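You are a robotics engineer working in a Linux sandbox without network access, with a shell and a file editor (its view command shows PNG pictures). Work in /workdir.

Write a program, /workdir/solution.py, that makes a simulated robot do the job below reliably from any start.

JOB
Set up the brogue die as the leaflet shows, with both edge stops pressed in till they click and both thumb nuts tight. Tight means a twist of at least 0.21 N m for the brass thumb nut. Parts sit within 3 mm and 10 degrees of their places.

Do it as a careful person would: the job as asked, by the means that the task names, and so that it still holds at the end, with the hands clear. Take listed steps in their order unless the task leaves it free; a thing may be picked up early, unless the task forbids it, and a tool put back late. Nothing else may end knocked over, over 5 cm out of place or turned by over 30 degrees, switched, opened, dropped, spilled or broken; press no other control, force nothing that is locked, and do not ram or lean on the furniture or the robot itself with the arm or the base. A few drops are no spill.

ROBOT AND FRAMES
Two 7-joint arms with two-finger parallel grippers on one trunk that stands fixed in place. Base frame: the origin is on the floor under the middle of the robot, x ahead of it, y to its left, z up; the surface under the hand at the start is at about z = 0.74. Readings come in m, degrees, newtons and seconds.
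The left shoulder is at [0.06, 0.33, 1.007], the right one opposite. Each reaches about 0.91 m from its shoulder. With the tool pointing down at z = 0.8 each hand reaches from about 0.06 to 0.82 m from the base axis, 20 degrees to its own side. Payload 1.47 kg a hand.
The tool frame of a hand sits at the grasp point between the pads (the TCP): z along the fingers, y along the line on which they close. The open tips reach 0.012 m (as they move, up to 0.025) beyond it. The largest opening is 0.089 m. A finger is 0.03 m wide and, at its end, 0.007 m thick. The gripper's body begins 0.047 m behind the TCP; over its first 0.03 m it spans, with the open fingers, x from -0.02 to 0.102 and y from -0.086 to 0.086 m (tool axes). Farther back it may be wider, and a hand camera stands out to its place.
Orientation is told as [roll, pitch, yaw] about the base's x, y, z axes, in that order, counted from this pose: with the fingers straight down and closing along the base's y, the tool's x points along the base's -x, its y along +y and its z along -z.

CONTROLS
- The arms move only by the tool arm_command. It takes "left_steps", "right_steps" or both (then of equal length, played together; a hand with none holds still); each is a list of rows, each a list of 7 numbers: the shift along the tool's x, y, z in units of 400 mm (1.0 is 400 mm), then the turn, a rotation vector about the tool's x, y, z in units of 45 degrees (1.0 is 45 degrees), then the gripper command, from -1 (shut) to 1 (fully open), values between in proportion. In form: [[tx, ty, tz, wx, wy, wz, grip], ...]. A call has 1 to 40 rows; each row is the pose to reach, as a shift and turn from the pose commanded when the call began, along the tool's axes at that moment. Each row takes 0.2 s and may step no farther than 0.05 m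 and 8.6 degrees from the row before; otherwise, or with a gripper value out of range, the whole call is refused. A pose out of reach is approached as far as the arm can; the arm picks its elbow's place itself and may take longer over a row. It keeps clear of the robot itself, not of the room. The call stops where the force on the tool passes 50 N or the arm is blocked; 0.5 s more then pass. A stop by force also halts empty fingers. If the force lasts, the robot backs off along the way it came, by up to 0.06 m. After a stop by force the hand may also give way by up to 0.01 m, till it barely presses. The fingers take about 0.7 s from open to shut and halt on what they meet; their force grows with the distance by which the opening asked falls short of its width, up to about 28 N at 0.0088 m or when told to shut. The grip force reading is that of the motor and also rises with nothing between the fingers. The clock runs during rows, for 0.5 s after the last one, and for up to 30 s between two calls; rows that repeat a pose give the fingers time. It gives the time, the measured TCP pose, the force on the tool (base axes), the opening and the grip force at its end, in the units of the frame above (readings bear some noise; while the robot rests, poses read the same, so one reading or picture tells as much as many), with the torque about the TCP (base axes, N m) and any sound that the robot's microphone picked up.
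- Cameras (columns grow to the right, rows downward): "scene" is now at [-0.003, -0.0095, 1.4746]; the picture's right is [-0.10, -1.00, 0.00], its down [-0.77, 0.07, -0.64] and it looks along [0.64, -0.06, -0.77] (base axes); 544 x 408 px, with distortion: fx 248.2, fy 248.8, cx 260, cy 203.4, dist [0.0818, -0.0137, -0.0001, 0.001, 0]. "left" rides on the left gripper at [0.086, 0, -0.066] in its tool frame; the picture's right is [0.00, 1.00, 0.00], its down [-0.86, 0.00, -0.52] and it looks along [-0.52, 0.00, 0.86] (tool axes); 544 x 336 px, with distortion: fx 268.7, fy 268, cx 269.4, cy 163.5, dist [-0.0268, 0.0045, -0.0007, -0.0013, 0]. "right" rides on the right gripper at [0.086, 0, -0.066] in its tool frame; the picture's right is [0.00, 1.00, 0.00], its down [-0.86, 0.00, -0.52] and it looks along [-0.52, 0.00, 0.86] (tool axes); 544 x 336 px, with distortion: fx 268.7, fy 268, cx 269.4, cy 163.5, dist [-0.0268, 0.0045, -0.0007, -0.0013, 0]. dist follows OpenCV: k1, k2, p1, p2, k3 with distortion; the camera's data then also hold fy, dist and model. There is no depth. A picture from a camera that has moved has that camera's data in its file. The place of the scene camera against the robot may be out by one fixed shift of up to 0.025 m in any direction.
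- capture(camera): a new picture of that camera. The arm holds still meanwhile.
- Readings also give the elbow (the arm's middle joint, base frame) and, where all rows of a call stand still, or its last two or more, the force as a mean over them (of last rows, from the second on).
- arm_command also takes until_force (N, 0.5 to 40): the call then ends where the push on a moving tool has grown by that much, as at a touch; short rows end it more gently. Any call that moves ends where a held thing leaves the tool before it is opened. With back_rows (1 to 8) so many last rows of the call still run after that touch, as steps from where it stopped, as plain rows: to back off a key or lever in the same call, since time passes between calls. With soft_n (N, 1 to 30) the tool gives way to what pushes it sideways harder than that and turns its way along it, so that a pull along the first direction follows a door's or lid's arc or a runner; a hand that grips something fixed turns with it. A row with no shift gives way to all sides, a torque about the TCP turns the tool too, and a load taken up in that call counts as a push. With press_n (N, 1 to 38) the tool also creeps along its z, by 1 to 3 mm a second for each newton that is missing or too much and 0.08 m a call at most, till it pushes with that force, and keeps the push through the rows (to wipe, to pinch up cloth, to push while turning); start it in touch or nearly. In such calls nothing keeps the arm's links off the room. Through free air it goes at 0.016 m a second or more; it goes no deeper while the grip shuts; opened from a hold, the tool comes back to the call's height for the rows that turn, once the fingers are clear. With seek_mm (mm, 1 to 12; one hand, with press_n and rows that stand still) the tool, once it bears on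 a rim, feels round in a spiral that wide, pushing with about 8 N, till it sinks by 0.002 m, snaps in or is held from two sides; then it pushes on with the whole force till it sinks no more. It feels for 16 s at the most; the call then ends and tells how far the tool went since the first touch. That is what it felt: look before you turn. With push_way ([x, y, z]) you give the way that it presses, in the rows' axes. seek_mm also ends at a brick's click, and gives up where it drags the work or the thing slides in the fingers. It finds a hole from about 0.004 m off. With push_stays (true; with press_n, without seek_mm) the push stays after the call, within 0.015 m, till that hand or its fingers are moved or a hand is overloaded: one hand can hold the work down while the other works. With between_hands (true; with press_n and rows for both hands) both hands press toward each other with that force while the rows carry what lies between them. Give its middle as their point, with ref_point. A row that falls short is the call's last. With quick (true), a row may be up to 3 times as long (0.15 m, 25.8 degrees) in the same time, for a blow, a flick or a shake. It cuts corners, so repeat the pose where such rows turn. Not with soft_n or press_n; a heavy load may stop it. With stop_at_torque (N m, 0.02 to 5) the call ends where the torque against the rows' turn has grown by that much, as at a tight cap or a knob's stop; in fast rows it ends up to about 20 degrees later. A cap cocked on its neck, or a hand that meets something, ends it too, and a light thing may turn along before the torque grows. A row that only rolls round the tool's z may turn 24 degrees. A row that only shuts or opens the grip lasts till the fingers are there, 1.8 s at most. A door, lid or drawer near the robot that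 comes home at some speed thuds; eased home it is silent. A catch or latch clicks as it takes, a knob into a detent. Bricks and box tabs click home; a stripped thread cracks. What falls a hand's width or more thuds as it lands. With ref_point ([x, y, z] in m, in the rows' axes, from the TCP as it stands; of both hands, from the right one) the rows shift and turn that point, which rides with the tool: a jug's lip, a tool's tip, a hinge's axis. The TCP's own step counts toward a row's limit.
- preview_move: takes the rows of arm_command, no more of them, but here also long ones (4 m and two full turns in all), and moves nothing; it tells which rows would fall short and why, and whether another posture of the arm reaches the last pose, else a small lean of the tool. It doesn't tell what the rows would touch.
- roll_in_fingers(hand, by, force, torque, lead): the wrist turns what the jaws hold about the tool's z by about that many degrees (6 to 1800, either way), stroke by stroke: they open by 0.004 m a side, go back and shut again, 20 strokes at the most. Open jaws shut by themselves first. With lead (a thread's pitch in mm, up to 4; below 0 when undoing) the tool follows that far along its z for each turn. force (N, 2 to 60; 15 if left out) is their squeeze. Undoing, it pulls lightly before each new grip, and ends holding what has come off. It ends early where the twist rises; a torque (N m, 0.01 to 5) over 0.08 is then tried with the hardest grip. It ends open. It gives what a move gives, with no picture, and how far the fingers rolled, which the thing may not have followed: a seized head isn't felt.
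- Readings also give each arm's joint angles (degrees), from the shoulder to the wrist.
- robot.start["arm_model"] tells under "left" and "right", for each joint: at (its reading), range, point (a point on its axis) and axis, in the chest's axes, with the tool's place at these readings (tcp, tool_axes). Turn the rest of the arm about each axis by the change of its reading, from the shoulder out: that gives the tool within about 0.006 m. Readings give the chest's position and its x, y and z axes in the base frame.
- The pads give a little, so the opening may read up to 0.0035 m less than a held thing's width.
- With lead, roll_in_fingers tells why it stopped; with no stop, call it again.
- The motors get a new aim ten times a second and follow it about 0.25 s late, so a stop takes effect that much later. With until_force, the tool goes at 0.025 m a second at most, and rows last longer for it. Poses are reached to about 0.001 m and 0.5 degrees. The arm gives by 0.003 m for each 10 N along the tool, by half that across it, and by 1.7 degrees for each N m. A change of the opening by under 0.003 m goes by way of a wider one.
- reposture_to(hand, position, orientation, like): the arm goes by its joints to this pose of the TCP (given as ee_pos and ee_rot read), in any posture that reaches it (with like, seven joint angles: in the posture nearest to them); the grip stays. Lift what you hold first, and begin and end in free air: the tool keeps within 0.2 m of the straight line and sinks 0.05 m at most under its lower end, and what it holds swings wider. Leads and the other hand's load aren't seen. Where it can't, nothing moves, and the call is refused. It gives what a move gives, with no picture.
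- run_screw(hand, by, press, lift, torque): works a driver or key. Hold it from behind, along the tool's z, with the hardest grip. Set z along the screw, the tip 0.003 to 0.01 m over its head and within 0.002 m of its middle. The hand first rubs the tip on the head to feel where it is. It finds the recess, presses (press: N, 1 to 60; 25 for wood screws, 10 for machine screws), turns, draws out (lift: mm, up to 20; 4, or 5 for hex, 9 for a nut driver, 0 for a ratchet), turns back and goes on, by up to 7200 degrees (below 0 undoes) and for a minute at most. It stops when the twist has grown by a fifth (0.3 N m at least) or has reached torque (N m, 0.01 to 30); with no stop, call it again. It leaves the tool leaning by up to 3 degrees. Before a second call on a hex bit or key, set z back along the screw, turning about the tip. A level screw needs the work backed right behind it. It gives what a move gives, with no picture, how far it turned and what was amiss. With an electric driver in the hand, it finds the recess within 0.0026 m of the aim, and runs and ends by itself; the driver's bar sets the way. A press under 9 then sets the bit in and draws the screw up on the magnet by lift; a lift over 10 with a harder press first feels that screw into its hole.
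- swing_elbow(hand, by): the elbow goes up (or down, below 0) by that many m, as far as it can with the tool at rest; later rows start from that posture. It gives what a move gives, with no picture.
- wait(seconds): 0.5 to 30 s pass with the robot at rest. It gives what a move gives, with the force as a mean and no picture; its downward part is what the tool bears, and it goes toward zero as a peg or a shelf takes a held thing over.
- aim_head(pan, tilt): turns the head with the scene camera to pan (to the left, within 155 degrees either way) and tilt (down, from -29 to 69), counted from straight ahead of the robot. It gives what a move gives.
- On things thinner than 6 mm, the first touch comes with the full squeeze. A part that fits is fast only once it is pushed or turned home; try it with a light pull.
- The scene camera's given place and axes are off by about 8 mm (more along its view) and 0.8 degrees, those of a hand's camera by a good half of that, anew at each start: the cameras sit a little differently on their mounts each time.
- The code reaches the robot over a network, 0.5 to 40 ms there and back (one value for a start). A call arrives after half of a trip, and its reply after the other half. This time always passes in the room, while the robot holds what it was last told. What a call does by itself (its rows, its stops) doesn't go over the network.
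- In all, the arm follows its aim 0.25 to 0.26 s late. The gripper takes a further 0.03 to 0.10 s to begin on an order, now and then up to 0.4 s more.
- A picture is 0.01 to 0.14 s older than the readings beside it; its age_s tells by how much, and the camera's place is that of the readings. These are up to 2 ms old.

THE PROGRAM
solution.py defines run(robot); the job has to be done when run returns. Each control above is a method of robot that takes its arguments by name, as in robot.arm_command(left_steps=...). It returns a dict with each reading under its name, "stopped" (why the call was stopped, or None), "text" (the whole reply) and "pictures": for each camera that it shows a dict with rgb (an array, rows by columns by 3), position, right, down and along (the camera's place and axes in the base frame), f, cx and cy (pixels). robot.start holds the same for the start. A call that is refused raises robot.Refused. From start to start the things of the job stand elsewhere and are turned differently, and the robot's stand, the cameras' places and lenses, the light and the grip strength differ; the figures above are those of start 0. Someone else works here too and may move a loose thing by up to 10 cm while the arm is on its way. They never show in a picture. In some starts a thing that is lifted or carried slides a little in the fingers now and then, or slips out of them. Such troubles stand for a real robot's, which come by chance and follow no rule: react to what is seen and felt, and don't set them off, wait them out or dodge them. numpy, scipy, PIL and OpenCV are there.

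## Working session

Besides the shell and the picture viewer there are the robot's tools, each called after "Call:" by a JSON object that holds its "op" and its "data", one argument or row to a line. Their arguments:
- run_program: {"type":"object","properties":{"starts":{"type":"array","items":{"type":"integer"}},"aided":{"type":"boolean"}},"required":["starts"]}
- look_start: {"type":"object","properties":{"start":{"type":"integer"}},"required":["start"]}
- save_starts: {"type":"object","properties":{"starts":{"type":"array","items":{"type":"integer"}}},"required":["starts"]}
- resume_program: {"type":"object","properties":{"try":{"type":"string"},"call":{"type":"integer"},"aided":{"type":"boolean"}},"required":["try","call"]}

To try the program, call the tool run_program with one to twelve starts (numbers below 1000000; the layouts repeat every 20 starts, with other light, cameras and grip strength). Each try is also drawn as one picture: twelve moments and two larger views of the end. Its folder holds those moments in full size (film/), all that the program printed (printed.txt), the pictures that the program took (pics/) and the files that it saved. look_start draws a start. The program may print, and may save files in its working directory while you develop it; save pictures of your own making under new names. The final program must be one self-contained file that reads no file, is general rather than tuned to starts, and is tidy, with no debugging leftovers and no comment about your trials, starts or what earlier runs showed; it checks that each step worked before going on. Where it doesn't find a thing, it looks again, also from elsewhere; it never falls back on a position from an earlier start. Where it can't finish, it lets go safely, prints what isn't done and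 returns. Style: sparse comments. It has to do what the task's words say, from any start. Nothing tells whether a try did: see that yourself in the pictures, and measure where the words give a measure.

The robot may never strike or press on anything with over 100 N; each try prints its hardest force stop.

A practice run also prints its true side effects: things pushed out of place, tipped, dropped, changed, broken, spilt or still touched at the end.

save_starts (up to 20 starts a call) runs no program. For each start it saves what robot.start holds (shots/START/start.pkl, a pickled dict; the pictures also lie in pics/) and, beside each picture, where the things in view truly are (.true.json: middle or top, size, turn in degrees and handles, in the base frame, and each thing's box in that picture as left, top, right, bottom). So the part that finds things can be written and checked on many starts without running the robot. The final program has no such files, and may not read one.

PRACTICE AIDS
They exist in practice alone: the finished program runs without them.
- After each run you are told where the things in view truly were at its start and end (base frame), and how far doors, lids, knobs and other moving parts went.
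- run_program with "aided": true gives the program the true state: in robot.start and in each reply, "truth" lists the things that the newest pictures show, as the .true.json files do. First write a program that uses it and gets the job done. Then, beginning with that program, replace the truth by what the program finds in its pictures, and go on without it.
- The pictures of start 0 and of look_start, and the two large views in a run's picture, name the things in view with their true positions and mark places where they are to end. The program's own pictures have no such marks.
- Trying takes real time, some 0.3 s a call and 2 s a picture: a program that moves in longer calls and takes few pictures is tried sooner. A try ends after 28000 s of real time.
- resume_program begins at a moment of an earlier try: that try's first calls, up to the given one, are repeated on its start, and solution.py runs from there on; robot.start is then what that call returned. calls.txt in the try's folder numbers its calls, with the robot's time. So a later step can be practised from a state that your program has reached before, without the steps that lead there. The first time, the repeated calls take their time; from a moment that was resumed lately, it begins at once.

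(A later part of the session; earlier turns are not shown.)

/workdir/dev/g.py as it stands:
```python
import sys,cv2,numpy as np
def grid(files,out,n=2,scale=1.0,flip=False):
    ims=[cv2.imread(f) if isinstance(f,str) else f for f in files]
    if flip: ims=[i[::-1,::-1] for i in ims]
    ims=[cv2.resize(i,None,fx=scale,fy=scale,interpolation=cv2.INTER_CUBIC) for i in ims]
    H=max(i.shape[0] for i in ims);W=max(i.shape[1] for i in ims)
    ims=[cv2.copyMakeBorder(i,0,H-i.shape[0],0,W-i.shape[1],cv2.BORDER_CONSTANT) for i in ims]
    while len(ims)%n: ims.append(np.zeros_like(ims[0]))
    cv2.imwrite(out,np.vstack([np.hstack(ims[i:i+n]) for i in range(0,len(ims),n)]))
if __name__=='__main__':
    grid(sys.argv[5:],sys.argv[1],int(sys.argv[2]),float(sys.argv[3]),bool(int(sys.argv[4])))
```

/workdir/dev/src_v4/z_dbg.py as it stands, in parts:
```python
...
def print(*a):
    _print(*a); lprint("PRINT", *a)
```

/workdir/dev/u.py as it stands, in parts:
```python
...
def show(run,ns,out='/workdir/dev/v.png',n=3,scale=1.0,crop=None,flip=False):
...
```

View /workdir/dev/v.png

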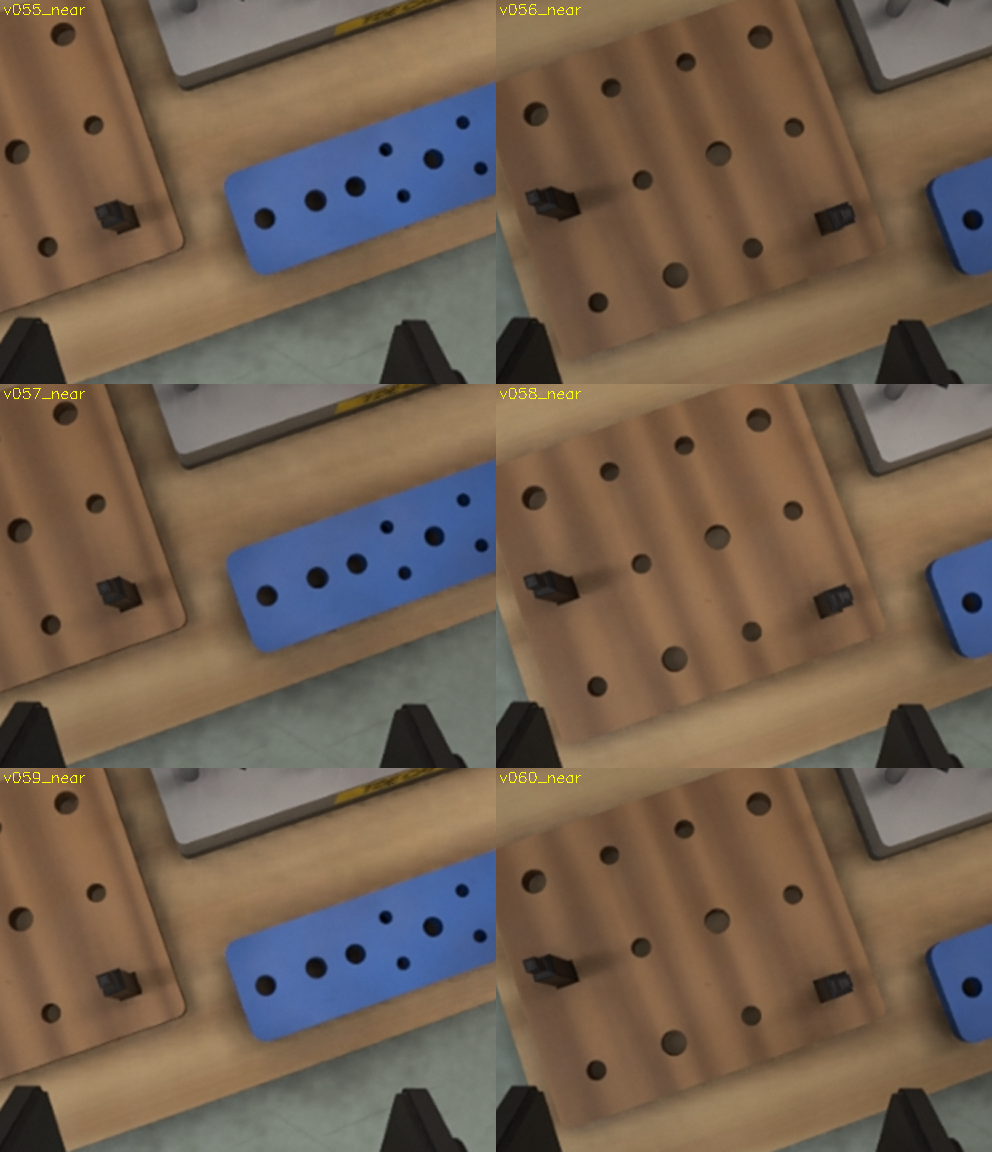

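```bash
cd /workdir; ls runs/023_start81 | grep -v "^v[0-9]" ; ls runs/023_start81/film; sed -n 196,275p runs/023_start81/log.txt | cut -c1-200
```

```text
calls.txt
film
film.png
log.txt
pics
printed.txt
solution.py
00_0s.png
01_49s.png
02_118s.png
03_206s.png
04_335s.png
05_470s.png
06_717s.png
07_984s.png
08_1211s.png
09_1415s.png
10_1744s.png
11_2011s.png
    134 l 2 t307 p 592.9,156.0,904.8 h15 l35 e -0.7,-1.2,0.0 a0.2 F -0.5,-0.4,0.1 T-0.03 w0.2/0.0 q-70,-4,14,46  
PRINT small punch: let go for practice; looking again
    135 l 2 t308 p 593.0,156.0,904.8 h15 l35 e -0.6,-1.2,0.0 a0.2 F -0.4,-0.6,-0.7 T-0.02 w18.5/18.5 q-70,-4,14,46  
    136 l 7 t310 p 592.5,156.4,938.4 h15 l35 e -1.1,-0.8,1.6 a0.2 F -0.2,0.0,1.1 T-0.03 w18.5/18.5 q-78,-6,19,46  
    137 l 3 t311 p 592.4,156.3,938.0 h15 l35 e -1.2,-0.9,1.2 a0.2 F 0.3,0.2,0.3 T-0.02 w89.0/89.0 q-78,-6,19,46  
    138 l 8 t314 p 481.0,329.1,1048.1 h15 l35 e 0.9,-0.7,1.1 a0.2 F 0.6,-0.3,-0.7 T0.00 w89.0/89.0 q-148,21,34,2  
    139 l -1 t318 p 450.2,330.1,1026.7 h-0 l0 e 0.1,0.3,-0.3 a0.1 F 0.2,0.2,-0.1 T0.00 w89.0/89.0 q-0,-0,72,0  
    140 l 9 t320 p 528.2,121.6,888.4 h-18 l35 e 0.7,0.2,3.4 a0.2 F 0.6,-0.4,-0.2 T-0.02 w89.0/89.0 q15,-51,0,50  
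    141 l 3 t322 p 527.6,120.6,884.0 h-18 l35 e 0.1,-0.8,-1.0 a0.2 F 0.1,0.5,-0.2 T0.00 w89.0/89.0 q14,-56,0,55  
    pic 027 near
    143 l 6 t323 p 560.6,224.5,883.2 h-18 l35 e -0.7,-1.6,-1.8 a0.1 F 0.2,-0.4,-0.2 T0.00 w89.0/89.0 q61,2,-4,-11  
    pic 028 near
  # examine small[-59.7,176.6,-9.8 tilt90 dir-155 s0.89 loose] small[-77.1,168.7,-9.8 tilt90 dir-155 s0.43 loose] small[-44.3,183.8,-9.8 tilt90 dir25 s0.43 loose]
  # PART small[-59.7,176.6,-9.8 tilt90 dir-155 s0.89 loose] (13, 44)
    145 l 3 t335 p 560.6,224.4,883.2 h-18 l35 e -0.7,-1.7,-1.8 a0.1 F -0.4,0.0,-0.9 T0.02 w89.0/89.0 q61,2,-4,-11  
    146 l 7 t337 p 480.6,330.7,1041.6 h-18 l35 e 0.5,0.9,-5.4 a0.1 F 0.1,0.0,0.3 T0.02 w89.0/89.0 q142,-25,35,-2  
    147 l -1 t341 p 450.1,330.1,1026.6 h0 l-0 e 0.0,0.3,-0.4 a0.4 F 0.1,-0.8,0.3 T-0.05 w89.0/89.0 q0,0,73,-0  
  # plan lay left cost 15 h25 l0 -> h-90 l0 [-210.   55.  -32.] open 18.5 100 True
    149 l 13 t344 p 568.6,143.8,821.7 h25 l0 e -2.7,-0.6,-0.0 a0.3 F -1.1,0.0,-0.4 T0.01 w18.3/18.5 q10,-6,46,49  
    150 l 3 t345 p 571.7,144.9,821.7 h25 l0 e 0.4,0.5,-0.0 a0.3 F -0.2,0.0,-0.7 T0.02 w18.3/18.5 q10,-6,46,49  
    151 l 9 t347 p 573.4,145.2,788.3 h25 l0 e 2.1,0.8,1.6 a0.2 F -1.1,-0.6,3.3 T-0.01 w18.3/18.5 q9,-7,42,49 until=8 
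    152 l 2 t349 p 573.9,145.0,788.1 h25 l0 e 2.6,0.6,1.4 a0.2 F 0.2,-1.2,1.1 T0.00 w8.9/0.0 q9,-7,42,49  
    153 l 2 t350 p 573.7,145.6,792.4 h25 l0 e 2.4,1.2,-0.3 a0.2 F 0.2,0.4,-0.7 T0.03 w8.9/0.0 q9,-7,42,49 until=12 
    154 l 30 t356 p 427.2,51.1,792.2 h-90 l-0 e 2.3,-1.1,0.8 a0.2 F 0.1,0.1,-0.2 T0.03 w8.9/0.0 q25,-12,36,-44  
    155 l 9 t358 p 427.9,51.3,765.0 h-90 l-0 e 3.0,-0.9,8.6 a0.2 F -0.2,0.5,-0.2 T0.00 w8.9/0.0 q23,-16,32,-42 until=4 ['stopped in row 9 (left): touch']
    156 l 2 t359 p 428.0,51.3,765.1 h-90 l-0 e 3.1,-0.9,0.1 a0.2 F 0.4,-0.4,0.6 T-0.03 w11.4/12.0 q23,-16,32,-42  
    157 l 7 t361 p 427.1,52.1,796.6 h-90 l-0 e 2.2,-0.1,-0.4 a0.2 F 1.0,0.3,0.8 T-0.01 w11.4/12.0 q26,-12,36,-44  
    158 l 16 t365 p 349.0,40.5,885.9 h-38 l35 e 1.2,0.7,0.9 a0.1 F -0.1,0.6,-0.2 T0.03 w88.7/89.0 q40,47,-2,-24  
    pic 029 near
    160 l 6 t367 p 415.8,126.7,886.8 h-38 l35 e 1.0,-0.4,1.8 a0.2 F 0.1,-0.5,0.1 T-0.01 w88.7/89.0 q-0,55,-1,-54  
    pic 030 near
  # examine small[-210.7,78.3,-31.8 tilt90 dir-93 s0.55 loose] small[-152.5,35.0,-2.8 tilt90 dir-95 s0.12 loose] small[-152.6,13.4,-2.8 tilt90 dir-95 s0.10 loose]
  # PART small[-210.7,78.3,-31.8 tilt90 dir-93 s0.55 loose] (13, 44)
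  # plan store left cost 37 h87 l45 -> h60 l-45 [-95. 318. -14.] open 18.5 3 True
    163 l 24 t385 p 425.2,38.8,806.2 h87 l45 e 1.5,1.5,3.0 a0.3 F -0.7,0.0,-0.8 T-0.03 w18.3/18.5 q100,38,91,105  
    164 l 3 t386 p 424.0,36.4,802.7 h87 l45 e 0.3,-0.9,-0.5 a0.3 F -0.1,-0.2,0.1 T-0.01 w18.3/18.5 q100,38,91,105  
    165 l 9 t388 p 424.3,36.3,768.3 h87 l45 e 0.6,-1.0,0.1 a0.2 F -1.0,-0.5,2.9 T0.04 w18.3/18.5 q103,40,89,107 until=8 
    166 l 2 t390 p 424.6,35.7,768.2 h87 l45 e 0.9,-1.6,-0.0 a0.2 F -0.8,0.6,2.9 T0.01 w8.8/0.0 q103,40,89,107  
    167 l 2 t390 p 425.4,37.3,772.4 h87 l45 e 1.7,0.0,-1.8 a0.2 F 0.8,0.1,0.1 T-0.04 w8.8/0.0 q102,40,89,106 until=12 
    168 l 27 t396 p 553.7,307.0,821.4 h60 l-45 e 1.1,-1.8,-1.8 a0.2 F 0.3,0.5,-0.2 T0.01 w8.8/0.0 q125,62,106,18  
    169 l 3 t398 p 552.6,309.0,823.3 h60 l-45 e -0.0,0.2,0.1 a0.2 F -0.5,-0.4,-0.2 T0.00 w8.8/0.0 q125,62,106,18  
    170 l 6 t399 p 552.6,310.0,800.5 h60 l-45 e -0.0,1.2,-0.7 a0.2 F -0.4,-0.7,0.0 T0.01 w8.8/0.0 q126,63,104,16 until=8 
    171 l 3 t400 p 552.7,309.0,801.0 h60 l-45 e 0.1,0.2,-0.2 a0.2 F -0.1,-0.5,0.1 T-0.03 w8.8/0.0 q126,63,104,17  
    172 l 3 t402 p 551.7,308.9,794.2 h60 l-45 e -0.9,0.1,1.0 a0.2 F 0.0,-0.3,0.1 T0.00 w8.8/0.0 q126,63,104,16 until=8 
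    173 l 2 t403 p 551.7,308.9,794.1 h60 l-45 e -0.9,0.1,0.9 a0.2 F -0.7,0.7,-0.3 T0.03 w11.9/12.0 q126,63,104,16  
    174 l 7 t405 p 551.5,307.7,825.2 h60 l-45 e -1.1,-1.1,-0.0 a0.2 F 0.0,0.3,-0.4 T0.00 w11.9/12.0 q124,62,106,18  
    175 l 5 t406 p 552.9,307.6,878.3 h60 l-45 e 0.3,-1.2,1.3 a0.1 F 0.3,0.4,0.7 T-0.02 w89.2/89.0 q122,59,110,21  
    176 l 7 t408 p 479.3,332.0,1045.9 h60 l-45 e -0.8,2.2,-1.1 a0.1 F -0.3,-0.2,-0.6 T-0.02 w89.2/89.0 q110,45,121,28  
    177 l -1 t412 p 450.3,329.6,1026.9 h0 l-0 e 0.2,-0.2,-0.1 a0.2 F -0.5,0.1,0.4 T0.06 w89.2/89.0 q0,0,73,0  
    178 l 8 t414 p 480.1,237.6,885.8 h-5 l35 e -0.7,-0.1,-0.5 a0.3 F -0.3,0.6,0.6 T0.02 w89.2/89.0 q24,-10,-4,19  
    pic 031 near
    180 l 6 t416 p 489.8,347.6,886.7 h-5 l35 e -0.6,0.3,0.4 a0.1 F -0.1,0.1,-0.5 T0.01 w89.2/89.0 q-31,-8,-4,-5  
    pic 032 near
  # examine small[-95.0,318.0,2.5 tilt0 dir0 s0.57 stored] small[-24.2,364.5,-11.5 tilt0 dir0 s0.13 loose] small[-95.0,230.0,2.5 tilt0 dir0 s-0.02 stored]
  # PART small[-95.0,318.0,2.5 tilt0 dir0 s0.57 stored] (13, 44)
  # plan seat left cost 16 h-75 l35 -> h-0 l35 [13. 44.  0.] open 18.5 24 True
    183 l 15 t427 p 540.8,291.6,839.9 h-75 l35 e 1.6,-0.5,0.6 a0.1 F -0.3,-0.5,0.4 T0.00 w18.8/18.5 q-104,-20,34,-71  
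    184 l 3 t428 p 538.7,292.5,839.0 h-75 l35 e -0.5,0.4,-0.3 a0.1 F 0.2,0.1,0.1 T-0.04 w18.8/18.5 q-104,-20,34,-71  
    185 l 9 t430 p 538.4,293.1,803.0 h-75 l35 e -0.8,1.0,-1.3 a0.1 F 0.0,0.4,0.7 T0.00 w18.8/18.5 q-110,-22,30,-72 until=8 
    186 l 2 t432 p 538.4,293.1,802.9 h-75 l35 e -0.8,1.0,-1.4 a0.1 F -0.2,-0.2,0.1 T-0.03 w9.0/0.0 q-110,-22,30,-72  
    187 l 2 t433 p 538.6,292.9,809.6 h-75 l35 e -0.6,0.8,-0.7 a0.1 F -0.1,0.5,-0.4 T0.00 w9.0/0.0 q-109,-22,31,-72 until=12 
    188 l 23 t438 p 640.8,12.5,847.7 h-0 l35 e -1.4,-1.0,-2.3 a0.3 F -0.3,0.8,-0.3 T0.00 w9.0/0.0 q-130,-85,44,88  
    189 l 3 t439 p 641.9,14.5,849.9 h-0 l35 e -0.3,1.0,-0.1 a0.3 F 0.1,-0.2,-0.7 T0.00 w9.0/0.0 q-128,-86,45,88  
    190 l 6 t441 p 641.1,14.5,829.8 h-0 l35 e -1.1,1.0,1.8 a0.3 F -0.3,-0.2,0.0 T-0.01 w9.0/0.0 q-122,-93,49,90 until=8 
    191 l 3 t442 p 642.1,13.5,827.3 h-0 l35 e -0.1,-0.0,-0.7 a0.3 F -0.5,-0.9,0.5 T-0.02 w9.0/0.0 q-123,-93,49,90  
    192 l 4 t443 p 643.4,14.1,817.0 h-0 l35 e 1.2,0.6,1.0 a0.3 F -0.8,-0.3,0.5 T0.00 w9.0/0.0 q-124,-95,49,91 until=8 
    193 l 2 t444 p 643.3,14.1,817.1 h0 l35 e 1.1,0.6,1.1 a0.3 F -0.3,0.7,-0.6 T-0.01 w11.5/12.0 q-123,-95,49,91  
    194 l 7 t446 p 643.6,14.4,847.7 h0 l35 e 1.4,0.9,-0.3 a0.3 F -0.2,0.2,-0.5 T0.04 w11.5/12.0 q-120,-91,50,88  
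    195 l 4 t447 p 642.0,14.2,877.0 h-0 l35 e -0.2,0.7,0.0 a0.3 F -0.4,0.4,-0.2 T-0.04 w88.7/89.0 q-118,-88,52,85  
    196 l 11 t450 p 478.1,328.1,1043.3 h-0 l35 e -2.0,-1.7,-3.7 a0.1 F -0.6,-0.1,0.4 T0.00 w88.7/89.0 q-48,-66,60,47  
    197 l -1 t452 p 450.4,329.6,1026.8 h0 l0 e 0.3,-0.2,-0.2 a0.2 F -0.2,0.1,-0.4 T0.00 w88.7/89.0 q0,-0,72,0  
    198 l 17 t456 p 523.0,53.5,865.5 h-90 l30 e 0.1,-0.3,-0.3 a0.1 F -0.8,0.2,0.3 T0.01 w88.7/89.0 q4,43,40,-100  
    pic 033 check
  # sees small[13.0,44.0,10.0 tilt0 dir0 s0.57 loose] 0.72
  # PART small[-40.0,274.0,2.5 tilt0 dir0 s0.62 stored] (-13, -44)
  # plan seat left cost 38 h-60 l35 -> h-0 l35 [-13. -44.   0.] open 18.5 24 True
    201 l 13 t460 p 591.9,248.7,840.4 h-60 l35 e -1.2,1.1,1.1 a0.3 F -0.2,0.0,0.6 T0.03 w18.5/18.5 q-3,61,35,-109  
    202 l 3 t461 p 593.8,247.8,839.4 h-60 l35 e 0.7,0.2,0.1 a0.3 F -0.2,0.4,0.2 T-0.01 w18.5/18.5 q-3,61,35,-109  
    203 l 9 t463 p 594.1,246.2,802.2 h-60 l35 e 1.0,-1.4,-2.1 a0.3 F 0.0,0.1,0.2 T0.01 w18.5/18.5 q-1,66,33,-115 until=8 
    204 l 2 t464 p 594.1,246.3,802.3 h-60 l35 e 1.0,-1.3,-2.0 a0.3 F -0.7,-1.1,0.1 T0.00 w8.9/0.0 q-1,66,33,-115  
```

```bash
cd /workdir/dev; grep -n "check" ../runs/023_start81/log.txt | head -20; python -c "
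from u import *
show('023_start81',[33,34,52,54],n=2,scale=2.2,crop=(150,30,400,230))"; cp v.png v1.png; python -c "
import cv2
im=cv2.imread('/workdir/runs/023_start81/film.png'); print(im.shape)"
```

```text
167:    pic 025 check
182:    pic 026 check
268:    pic 033 check
309:    pic 036 check
326:    pic 037 check
386:    pic 042 check
488:    pic 051 check
506:    pic 052 check
522:    pic 053 check
537:    pic 054 check
788:    pic 100 check
860:    pic 115 check
928:    pic 130 check
1054:    pic 157 check
1249:    pic 198 check
(1000, 1280, 3)
```

View /workdir/dev/v1.png

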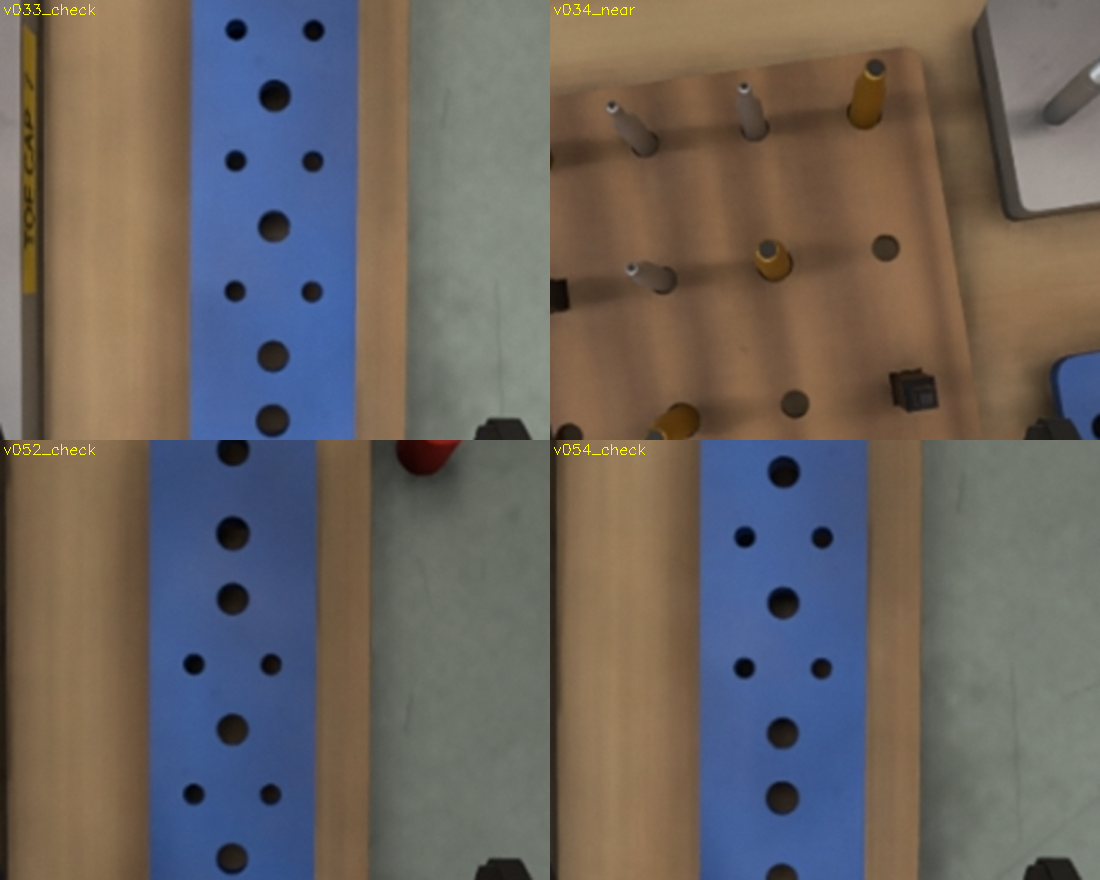

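```bash
cd /workdir/dev; python -c "
from u import *
show('023_start81',[33,36,42,54,100,198],n=3,scale=2.0,crop=(0,20,190,300))"; cp v.png v1.png; grep -n "sees" ../runs/023_start81/log.txt
```

```text
168:  # sees small[13.0,-44.0,10.0 tilt0 dir0 s0.52 loose] 0.87
183:  # sees small[13.0,-0.0,10.0 tilt0 dir0 s0.57 loose] 0.85
269:  # sees small[13.0,44.0,10.0 tilt0 dir0 s0.57 loose] 0.72
310:  # sees small[-13.0,-44.0,10.0 tilt0 dir0 s0.64 loose] 0.57
327:  # sees small[-13.0,0.0,10.0 tilt0 dir0 s0.99 loose] 0.56
387:  # sees small[-13.0,44.0,10.0 tilt0 dir0 s0.72 loose] 0.59
489:  # sees large[-0.0,-66.0,10.0 tilt0 dir0 s0.86 loose] 0.96
507:  # sees large[0.0,-22.0,10.0 tilt0 dir0 s0.97 loose] 0.96
523:  # sees large[-0.0,22.0,10.0 tilt0 dir0 s0.95 loose] 0.97
538:  # sees large[0.0,66.0,10.0 tilt0 dir0 s0.89 loose] 0.94
789:  # sees diamond[0.0,88.0,10.0 tilt0 dir0 s0.24 seated] 0.01
861:  # sees diamond[0.0,88.0,10.0 tilt0 dir0 s0.23 seated] 0.01
929:  # sees diamond[0.0,88.0,10.0 tilt0 dir0 s0.24 seated] 0.02
1055:  # sees diamond[0.0,88.0,10.0 tilt0 dir0 s0.24 seated] 0.01
1250:  # sees diamond[0.0,88.0,10.0 tilt0 dir0 s0.24 seated] 0.02
```

View /workdir/dev/v1.png

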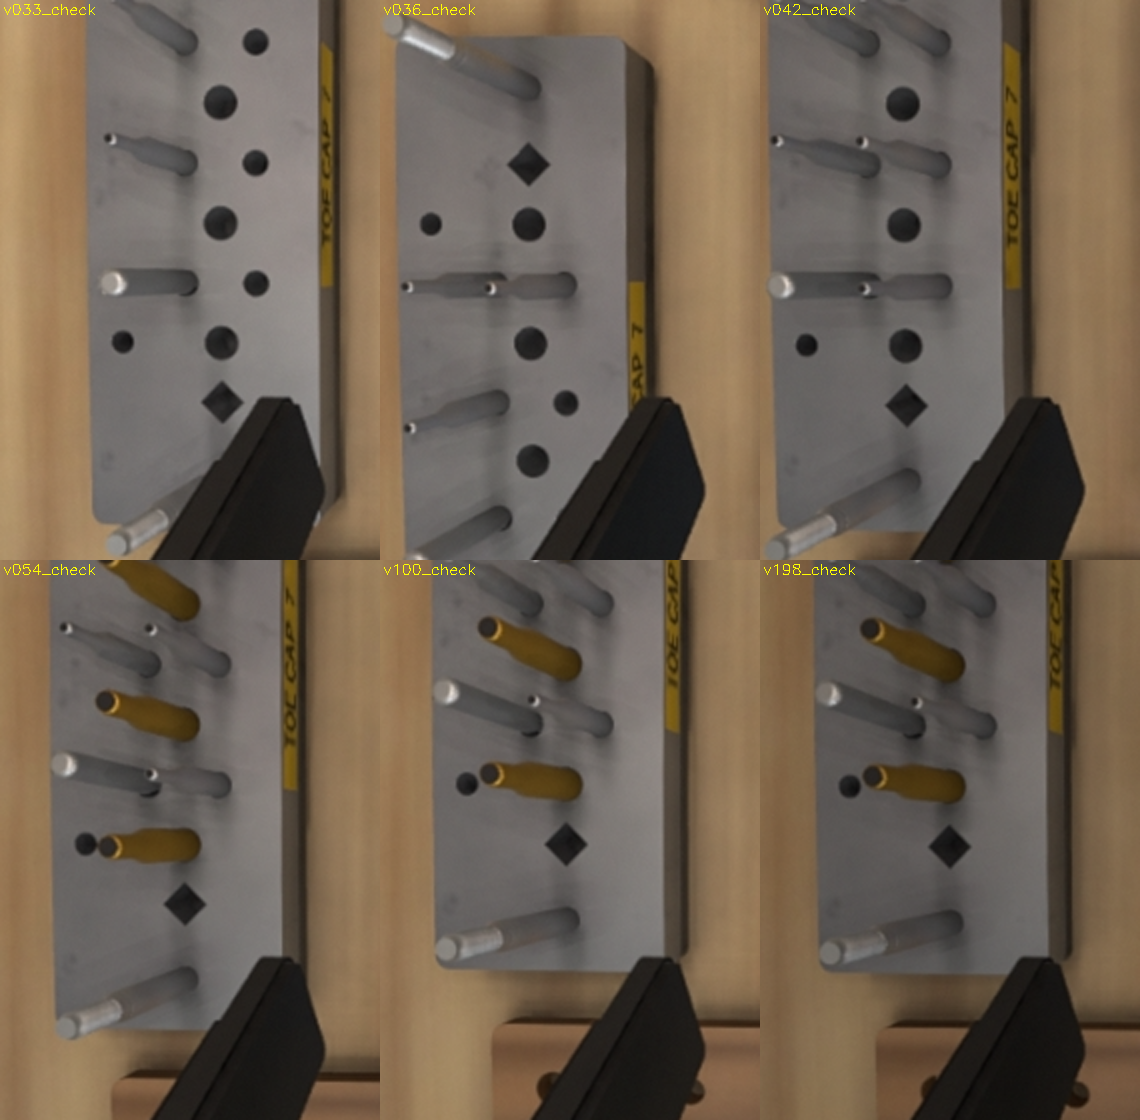

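```bash
cd /workdir/dev; python -c "
from u import *
show('023_start81',[27,28,29,30,31,32],n=2,scale=2.0,crop=(140,50,400,230))"; cat t25.py; cat t28.py; cat ../src/z_dbg.py
```

```text
from t9 import *
# regression of examine pairs; usage: t25.py tag kinds
def collect(kinds,pats):
    res={}
    for pat in pats:
      for R,a,b,k,c in pairs(pat):
        if k not in kinds: continue
        try: vs=[one(G,R,a),one(G,R,b)]; sc=scene(vs[0])
        except Exception: continue
        kind=KK[k]; c=sc.die.world(c*1e-3)
        T=[t for t in (vs[1].d['truth'] or [])+(vs[0].d['truth'] or []) if k in t['name']]
        if R=='021_start63' and k=='large' and a>30: T=[dict(centre=sc.die.at(-79,214,10.5) if a<40 else np.array([.477,.078,.7645]),tilt=0)]; c=T[0]['centre']
        if not T: continue
        last=min(sc.of(kind,'loose'),key=lambda p:np.linalg.norm(p.middle-c),default=None)
        t=min(T,key=lambda t:np.linalg.norm(np.array(t['centre'])-c))
        if np.linalg.norm(np.array(t['centre'])-c)>.02: continue
        ps=G.Finder(sc,kind,vs,last).find(c,0.05)
        if not ps: continue
        p=ps[0]; res[R,a,k]=((p.middle-t['centre'])*1e3,p.tilt,p.score,t.get('tilt'),sc.die.local(p.middle)*1e3)
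    return res
if __name__=='__main__':
    res=collect(sys.argv[2:],['011','012','015','016','017','018','019','020','021'])
    pickle.dump(res,open('reg_%s_%s.pkl'%(sys.argv[1],sys.argv[2]),'wb'))
    for k in sys.argv[2:]:
        r=[v for q,v in res.items() if q[2]==k]; e=np.array([np.linalg.norm(v[0][:2]) for v in r]); s=np.array([v[2] for v in r])
        print(k,len(r),'err',np.percentile(e,[50,90,100]).round(1),'score',np.percentile(s,[0,10,50]).round(2))
from t25 import *
object.__setattr__(G.NUT,'fringe',float(sys.argv[1]))
res=collect(['thumb'],['011','012','016','019','020'])
r=list(res.values()); e=np.array([np.linalg.norm(v[0][:2]) for v in r]); s=np.array([v[2] for v in r])
print(sys.argv[1],len(r),'err',np.percentile(e,[50,90,100]).round(1),'score',np.percentile(s,[0,10,50]).round(2),[(round(v[1]),v[3]) for v in r if abs(v[1]-(v[3] or 0))>3])
import pickle, time
_n = [0]
_calls = [0]
_truth = [None]
_job = [None]
_log = open("log.txt", "w", buffering=1)
def lprint(*a): _log.write(" ".join(map(str, a)) + "\n")
def dbg(*a):
    lprint("  #", *a)
def _f(v, k=1): return ",".join("%.1f" % (x * k) for x in v)
def _p(part):
    D = _job[0].scene.die
    return "%s[%s tilt%.0f dir%.0f s%.2f %s]" % (part.kind.name.split()[0], _f(D.local(part.middle), 1e3), part.tilt, bearing(part.frame.axes[:, 2]), part.score, part.state)
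def _hl(pose):
    return "h%.0f l%.0f" % (wrap(heading_of(pose.axes)), np.degrees(np.arctan2(pose.axes[2, 0], -pose.axes[2, 2])))
def trace(arm, n, options):
    r, s = arm.reading, arm.side
    extra = [l.replace("the force on the tool changed by as much as was asked; the commanded pose now lies on the row's line, as far along as the tool got", "touch").replace("; the commanded pose is now the measured one", " =").replace(" hand)", ")") for l in r["text"].split("\n") if not l.startswith(("left_", "right_", "time_s", "chest", "head", "left joints allow", "right joints allow"))]
    lprint("   ", _calls[0], s[0], n, "t%.0f" % r["time_s"], "p", _f(arm.pose.origin, 1e3), _hl(arm.pose), "e", _f(arm.pose.origin - arm.aim.origin, 1e3), "a%.1f" % np.linalg.norm(angle(arm.pose.axes, arm.aim.axes)),
          "F", _f(r[s + "_wrist_force"]), "T%.2f" % r[s + "_ft_torque"][2], "w%.1f/%.1f" % (arm.width * 1e3, arm.opening * 1e3), "q" + ",".join("%.0f" % q for q in np.array(r[s + "_joint angles"])[[2, 4, 5, 6]]), " ".join("%s=%s" % (k[:5], v) for k, v in (options or {}).items() if k != "push_way"), extra or "")
def keep(arm, name, picture):
    _n[0] += 1
    lprint("    pic %03d" % _n[0], name)
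    j = _job[0]
    die = j.scene and j.scene.die
    d = dict(truth=_truth[0], side=arm.side, mount=arm.mount, pose=(arm.pose.origin, arm.pose.axes), width=arm.width, camera=arm.camera, wood=arm.wood,
             die=die and (die.origin, die.axes), parts=[(p.kind.name, p.frame.origin, p.frame.axes, p.state) for p in (j.scene.parts if j.scene else [])])
    d["picture"] = dict(picture, rgb=cv2.imencode(".png", picture["rgb"])[1])
    pickle.dump(d, open("v%03d_%s.pkl" % (_n[0], name), "wb"))
class Counted:
    def __init__(s, r): s._r = r; s.start = r.start; s.Refused = r.Refused
    def __getattr__(s, k):
        f = getattr(s._r, k)
        def g(**kw):
            r = f(**kw); _calls[0] += 1
            if k == "capture": _truth[0] = r.get("truth")
            return r
        return g

_print = print
def print(*a):
    _print(*a); lprint("PRINT", *a)
```

View /workdir/dev/v.png

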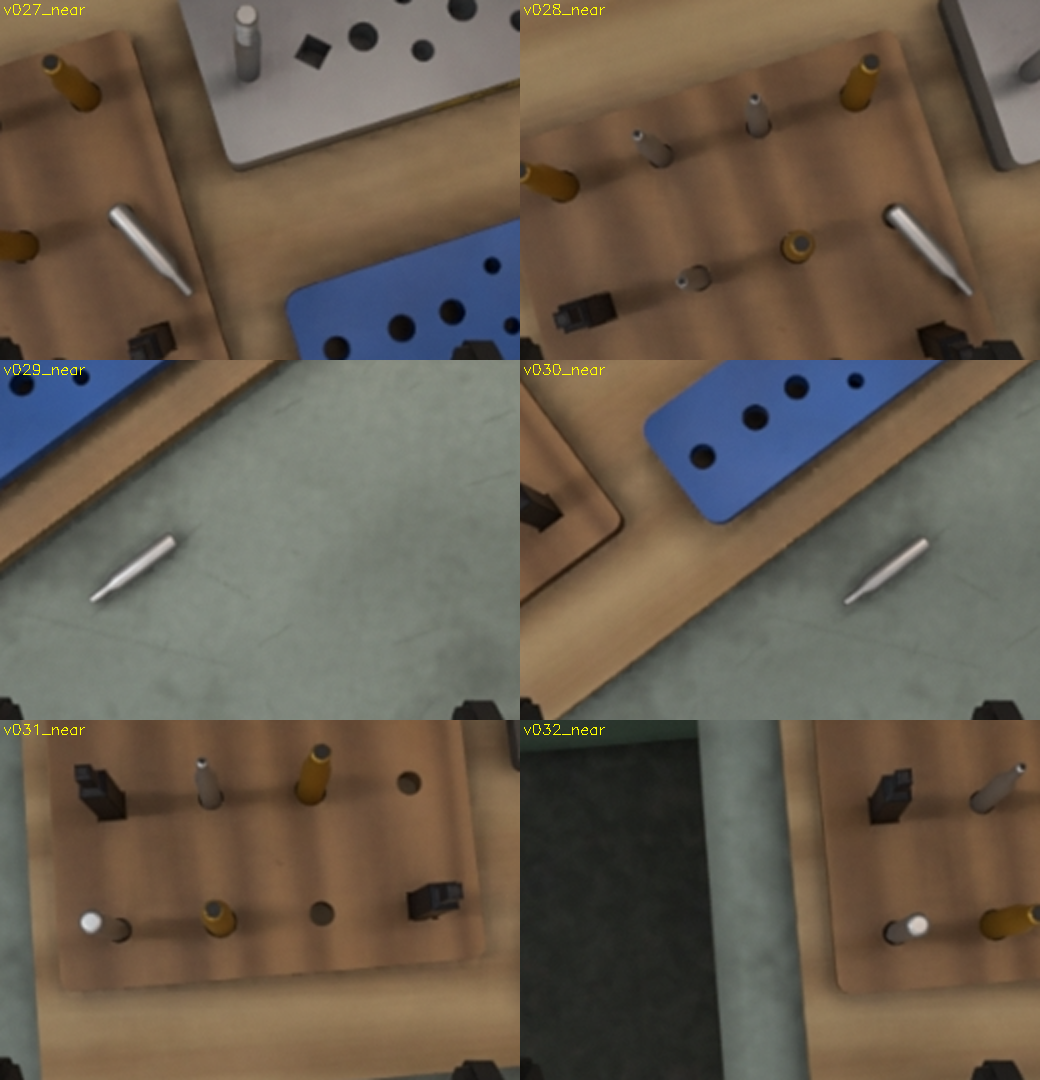

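```bash
cd /workdir/dev; cat t9.py; cat base.py | head -40; cat s.py; cat ../src/b_view.py | head -60
```

```text
from t6 import *
import time
# all examine pairs with truth, per kind
def pairs(pat):
    for R in runs(pat):
        L=open(f'/workdir/runs/{R}/log.txt').read()
        for a,b,k,c in re.findall(r'pic (\d+) near\n(?:    \d.*\n)*    pic (\d+) near\n  # examine (\w+)\[([-\d.,]+)',L):
            yield R,int(a),int(b),k,np.array(eval(c))
KK={'small':G.SMALL,'large':G.LARGE,'diamond':G.DIAMOND,'edge':G.STOP,'spring':G.SPRING,'thumb':G.NUT}
def test(pat,kinds):
    for R,a,b,k,c in pairs(pat):
        if k not in kinds: continue
        vs=[one(G,R,a),one(G,R,b)]; sc=scene(vs[0]); kind=KK[k]; c=sc.die.world(c*1e-3)
        last=min(sc.of(kind,'loose'),key=lambda p:np.linalg.norm(p.middle-c),default=None)
        T=[t for t in (vs[1].d['truth'] or [])+(vs[0].d['truth'] or []) if k in t['name']]
        if not T: continue
        t=min(T,key=lambda t:np.linalg.norm(np.array(t['centre'])-c)); t0=time.time()
        ps=G.Finder(sc,kind,vs,last).find(c,0.05)
        p=ps[0]
        print(R[4:],a,k,'true tilt',t.get('tilt'),'e',((p.middle-t['centre'])*1e3).round(1).tolist(),P(sc,p),'%.1fs'%(time.time()-t0))
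if __name__=='__main__': test(sys.argv[1],sys.argv[2:])
import numpy as np, cv2, pickle
from scipy.spatial.transform import Rotation as Rot
R0=np.diag([-1.,1,-1])
def rot(rpy): return Rot.from_euler('xyz',rpy,degrees=True).as_matrix()@R0
class Bot:
    def __init__(s,robot):
        s.r=robot; s.last=robot.start; s.grip={'left':1,'right':1}; s.n=0
    def pose(s,h): return np.array(s.last[h+'_ee_pos']),rot(s.last[h+'_ee_rot'])
    def rows(s,h,p,R,g,step=0.045,ang=8):
        p0,Rr=s.pose(h)
        d=Rr.T@(np.array(p)-p0); w=Rot.from_matrix(Rr.T@R).as_rotvec(degrees=True)
        n=int(max(1,np.ceil(np.linalg.norm(d)/step),np.ceil(np.linalg.norm(w)/ang)))
        return [[*(d*i/n/0.4),*(w*i/n/45),g] for i in range(1,n+1)]
    def move(s,h,p,rpy=(0,0,0),g=None,step=0.045,ang=8,hold=0,**kw):
        if g is not None: s.grip[h]=g
        rows=s.rows(h,p,rot(rpy),s.grip[h],step,ang); rows+= [rows[-1]]*hold
        rows=[[float(v) for v in r] for r in rows]
        s.last=s.r.arm_command(**{h+'_steps':rows},**kw)
        l=s.last
        print('move',h,np.round(p,4),rpy,'->',l[h+'_ee_pos'],l[h+'_ee_rot'],'F',l[h+'_wrist_force'],'T',l[h+'_ft_torque'],'w',l[h+'_grip_width'],l[h+'_grip_force'],l['stopped'],list(l.get('pictures',{})))
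        return l
    def snap(s,c,name):
        r=s.r.capture(camera=c)
        pickle.dump(r,open(name+'.pkl','wb'))
        return r
import sys,glob,re,pickle,numpy as np,cv2
sys.path.insert(0,'/workdir/dev')
from u import V,shows,grid
def lib(*files):
    import types
    m=types.ModuleType('lib'); sys.modules['lib']=m
    m.__dict__.update({'dbg':lambda *a:None,'keep':lambda *a:None,'trace':lambda *a:None,'_p':lambda *a:''})
    exec(compile(''.join(open('/workdir/src/'+f).read() for f in files),'lib','exec'),m.__dict__); return m
def pics(run,name='*'):
    for f in sorted(glob.glob(f'/workdir/runs/{run}/v*_{name}.pkl')):
        d=pickle.load(open(f,'rb')); d['picture']['rgb']=cv2.imdecode(d['picture']['rgb'],1); d['name']=f.split('/')[-1][:-4]; d['run']=f.split('/')[-2]; yield d
def runs(p): return sorted([f.split('/')[-1] for f in glob.glob(f'/workdir/runs/{p}_start*')],key=lambda s:int(s.split('start')[1]))
_wood={}
def view(G,d):
    v=G.View(d['picture'],G.Frame(*d['pose']),d['camera'],d['mount'],d['width'],d['wood']); v.d=d
    v.die=d['die'] and G.Frame(*d['die'])
    if v.wood is None and v.die:
        k=d['run'],d['side']
        if k not in _wood:
            _wood[k]=G.wood_colour([G.View(e['picture'],G.Frame(*e['pose']),e['camera'],d['mount'],e['width'],None) for e in pics(d['run'],'cal') if e['side']==d['side']],v.die)
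        v.wood=_wood[k]
    return v
def views(G,run,name='*'):
    return [view(G,d) for d in pics(run,name)]
def one(G,run,n):
    d=V(run,n); d['run']=run; return view(G,d)
def crop(G,v,part,size=60,k=4,sunk=0,extra=None):
    x,y=v.pixels(part.middle); out=[]
    m=G.likeness(v,part.kind.colour if part.kind is not G.PLATE else 'red')
    for im in (v.rgb[...,::-1].copy(),cv2.cvtColor((m*255*(1 if extra is None else .4+.6*extra)).astype(np.uint8),cv2.COLOR_GRAY2BGR)):
        c=cv2.resize(cv2.getRectSubPix(im,(size,size),(float(x),float(y))),None,fx=k,fy=k,interpolation=cv2.INTER_CUBIC)
        P=G.outline(part.kind,part.middle[None],part.frame.axes[:,2][None],v.position,sunk)[0][0]
        for p in (v.pixels(P)-[x,y])*k+size*k/2-.5: cv2.circle(c,tuple(int(round(t)) for t in p),1,(0,255,0),-1)
        out.append(c)
    return out
class View:
    """A hand camera's picture; `mount` is the camera's shift (mm) and turn (degrees) from its `place` on the hand."""

    def __init__(self, picture, hand, place, mount, opening, wood):
        self.rgb, self.hand, self.opening, self.wood = np.asarray(picture["rgb"]), hand, opening, wood
        u, _, v = np.linalg.svd(np.array([picture[k] for k in ("right", "down", "along")], float).T)
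        self.given = hand.world(place), u @ v
        self.matrix = np.array([[picture["f"], 0, picture["cx"]],
                                [0, picture.get("fy", picture["f"]), picture["cy"]], [0, 0, 1.0]])
        self.dist = np.array(picture.get("dist", np.zeros(5)), float)
        self.remount(mount)

    def remount(self, mount):
        position, axes = self.given
        self.position = position + axes @ mount[:3] * MM
        self.axes = axes @ spin(mount[3:])
        return self

    def pixels(self, points):
        q = (np.asarray(points, float) - self.position) @ self.axes
        depth = np.maximum(q[..., 2], 1e-3)
        x, y = np.clip(q[..., 0] / depth, -1.7, 1.7), np.clip(q[..., 1] / depth, -1.3, 1.3)
        k1, k2, p1, p2, k3 = self.dist
        r = x * x + y * y
        gain = 1 + r * (k1 + r * (k2 + r * k3))
        x, y = x * gain + 2 * p1 * x * y + p2 * (r + 2 * x * x), y * gain + p1 * (r + 2 * y * y) + 2 * p2 * x * y
        return np.stack([x, y], -1) * np.diag(self.matrix)[:2] + self.matrix[:2, 2]

    def rays(self, pixels):
        flat = cv2.undistortPoints(np.asarray(pixels, float).reshape(-1, 1, 2), self.matrix, self.dist)[:, 0]
        return np.c_[flat, np.ones(len(flat))] @ self.axes.T

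    def on_level(self, pixels, z):
        rays = self.rays(pixels)
        return self.position + rays * (z - self.position[2]) / np.minimum(rays[:, 2:], -1e-3)

    def sees(self, points, margin=3):
        pixels = self.pixels(points)
        return np.all((pixels > margin) & (pixels < np.array(self.rgb.shape[1::-1]) - 1 - margin), -1)

    def sample(self, points, image=None):
        """Colours (or values of `image`) at a two-dimensional array of points."""
        image = self.rgb.astype(np.float32) if image is None else image
        return cv2.remap(image, self.pixels(points).astype(np.float32), None, cv2.INTER_CUBIC)


def is_blue(rgb):
    rgb = np.asarray(rgb, float)
    return (rgb[..., 2] > 1.5 * rgb[..., 0] + 8) & (rgb[..., 2] > 1.2 * rgb[..., 1])


def find_pattern(view, pattern, z, blue):
    """Rough frame of the hole pattern in a level face near height z that is blue, or is not."""
    grey = view.rgb.max(2).astype(np.float32)
    middle = view.on_level(view.matrix[:2, 2], z)[0]
    steps = np.arange(-400, 400) * MM
    grid = middle + np.stack(np.meshgrid(steps, steps, [0.0], indexing="ij"), -1)[:, :, 0]
    top = cv2.GaussianBlur(view.sample(grid, grey), (0, 0), 0.8)
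    face = cv2.morphologyEx(top, cv2.MORPH_CLOSE, cv2.getStructuringElement(cv2.MORPH_ELLIPSE, (19, 19)))
    dark = (top < 0.72 * face) & (face > 30) & view.sees(grid)
```

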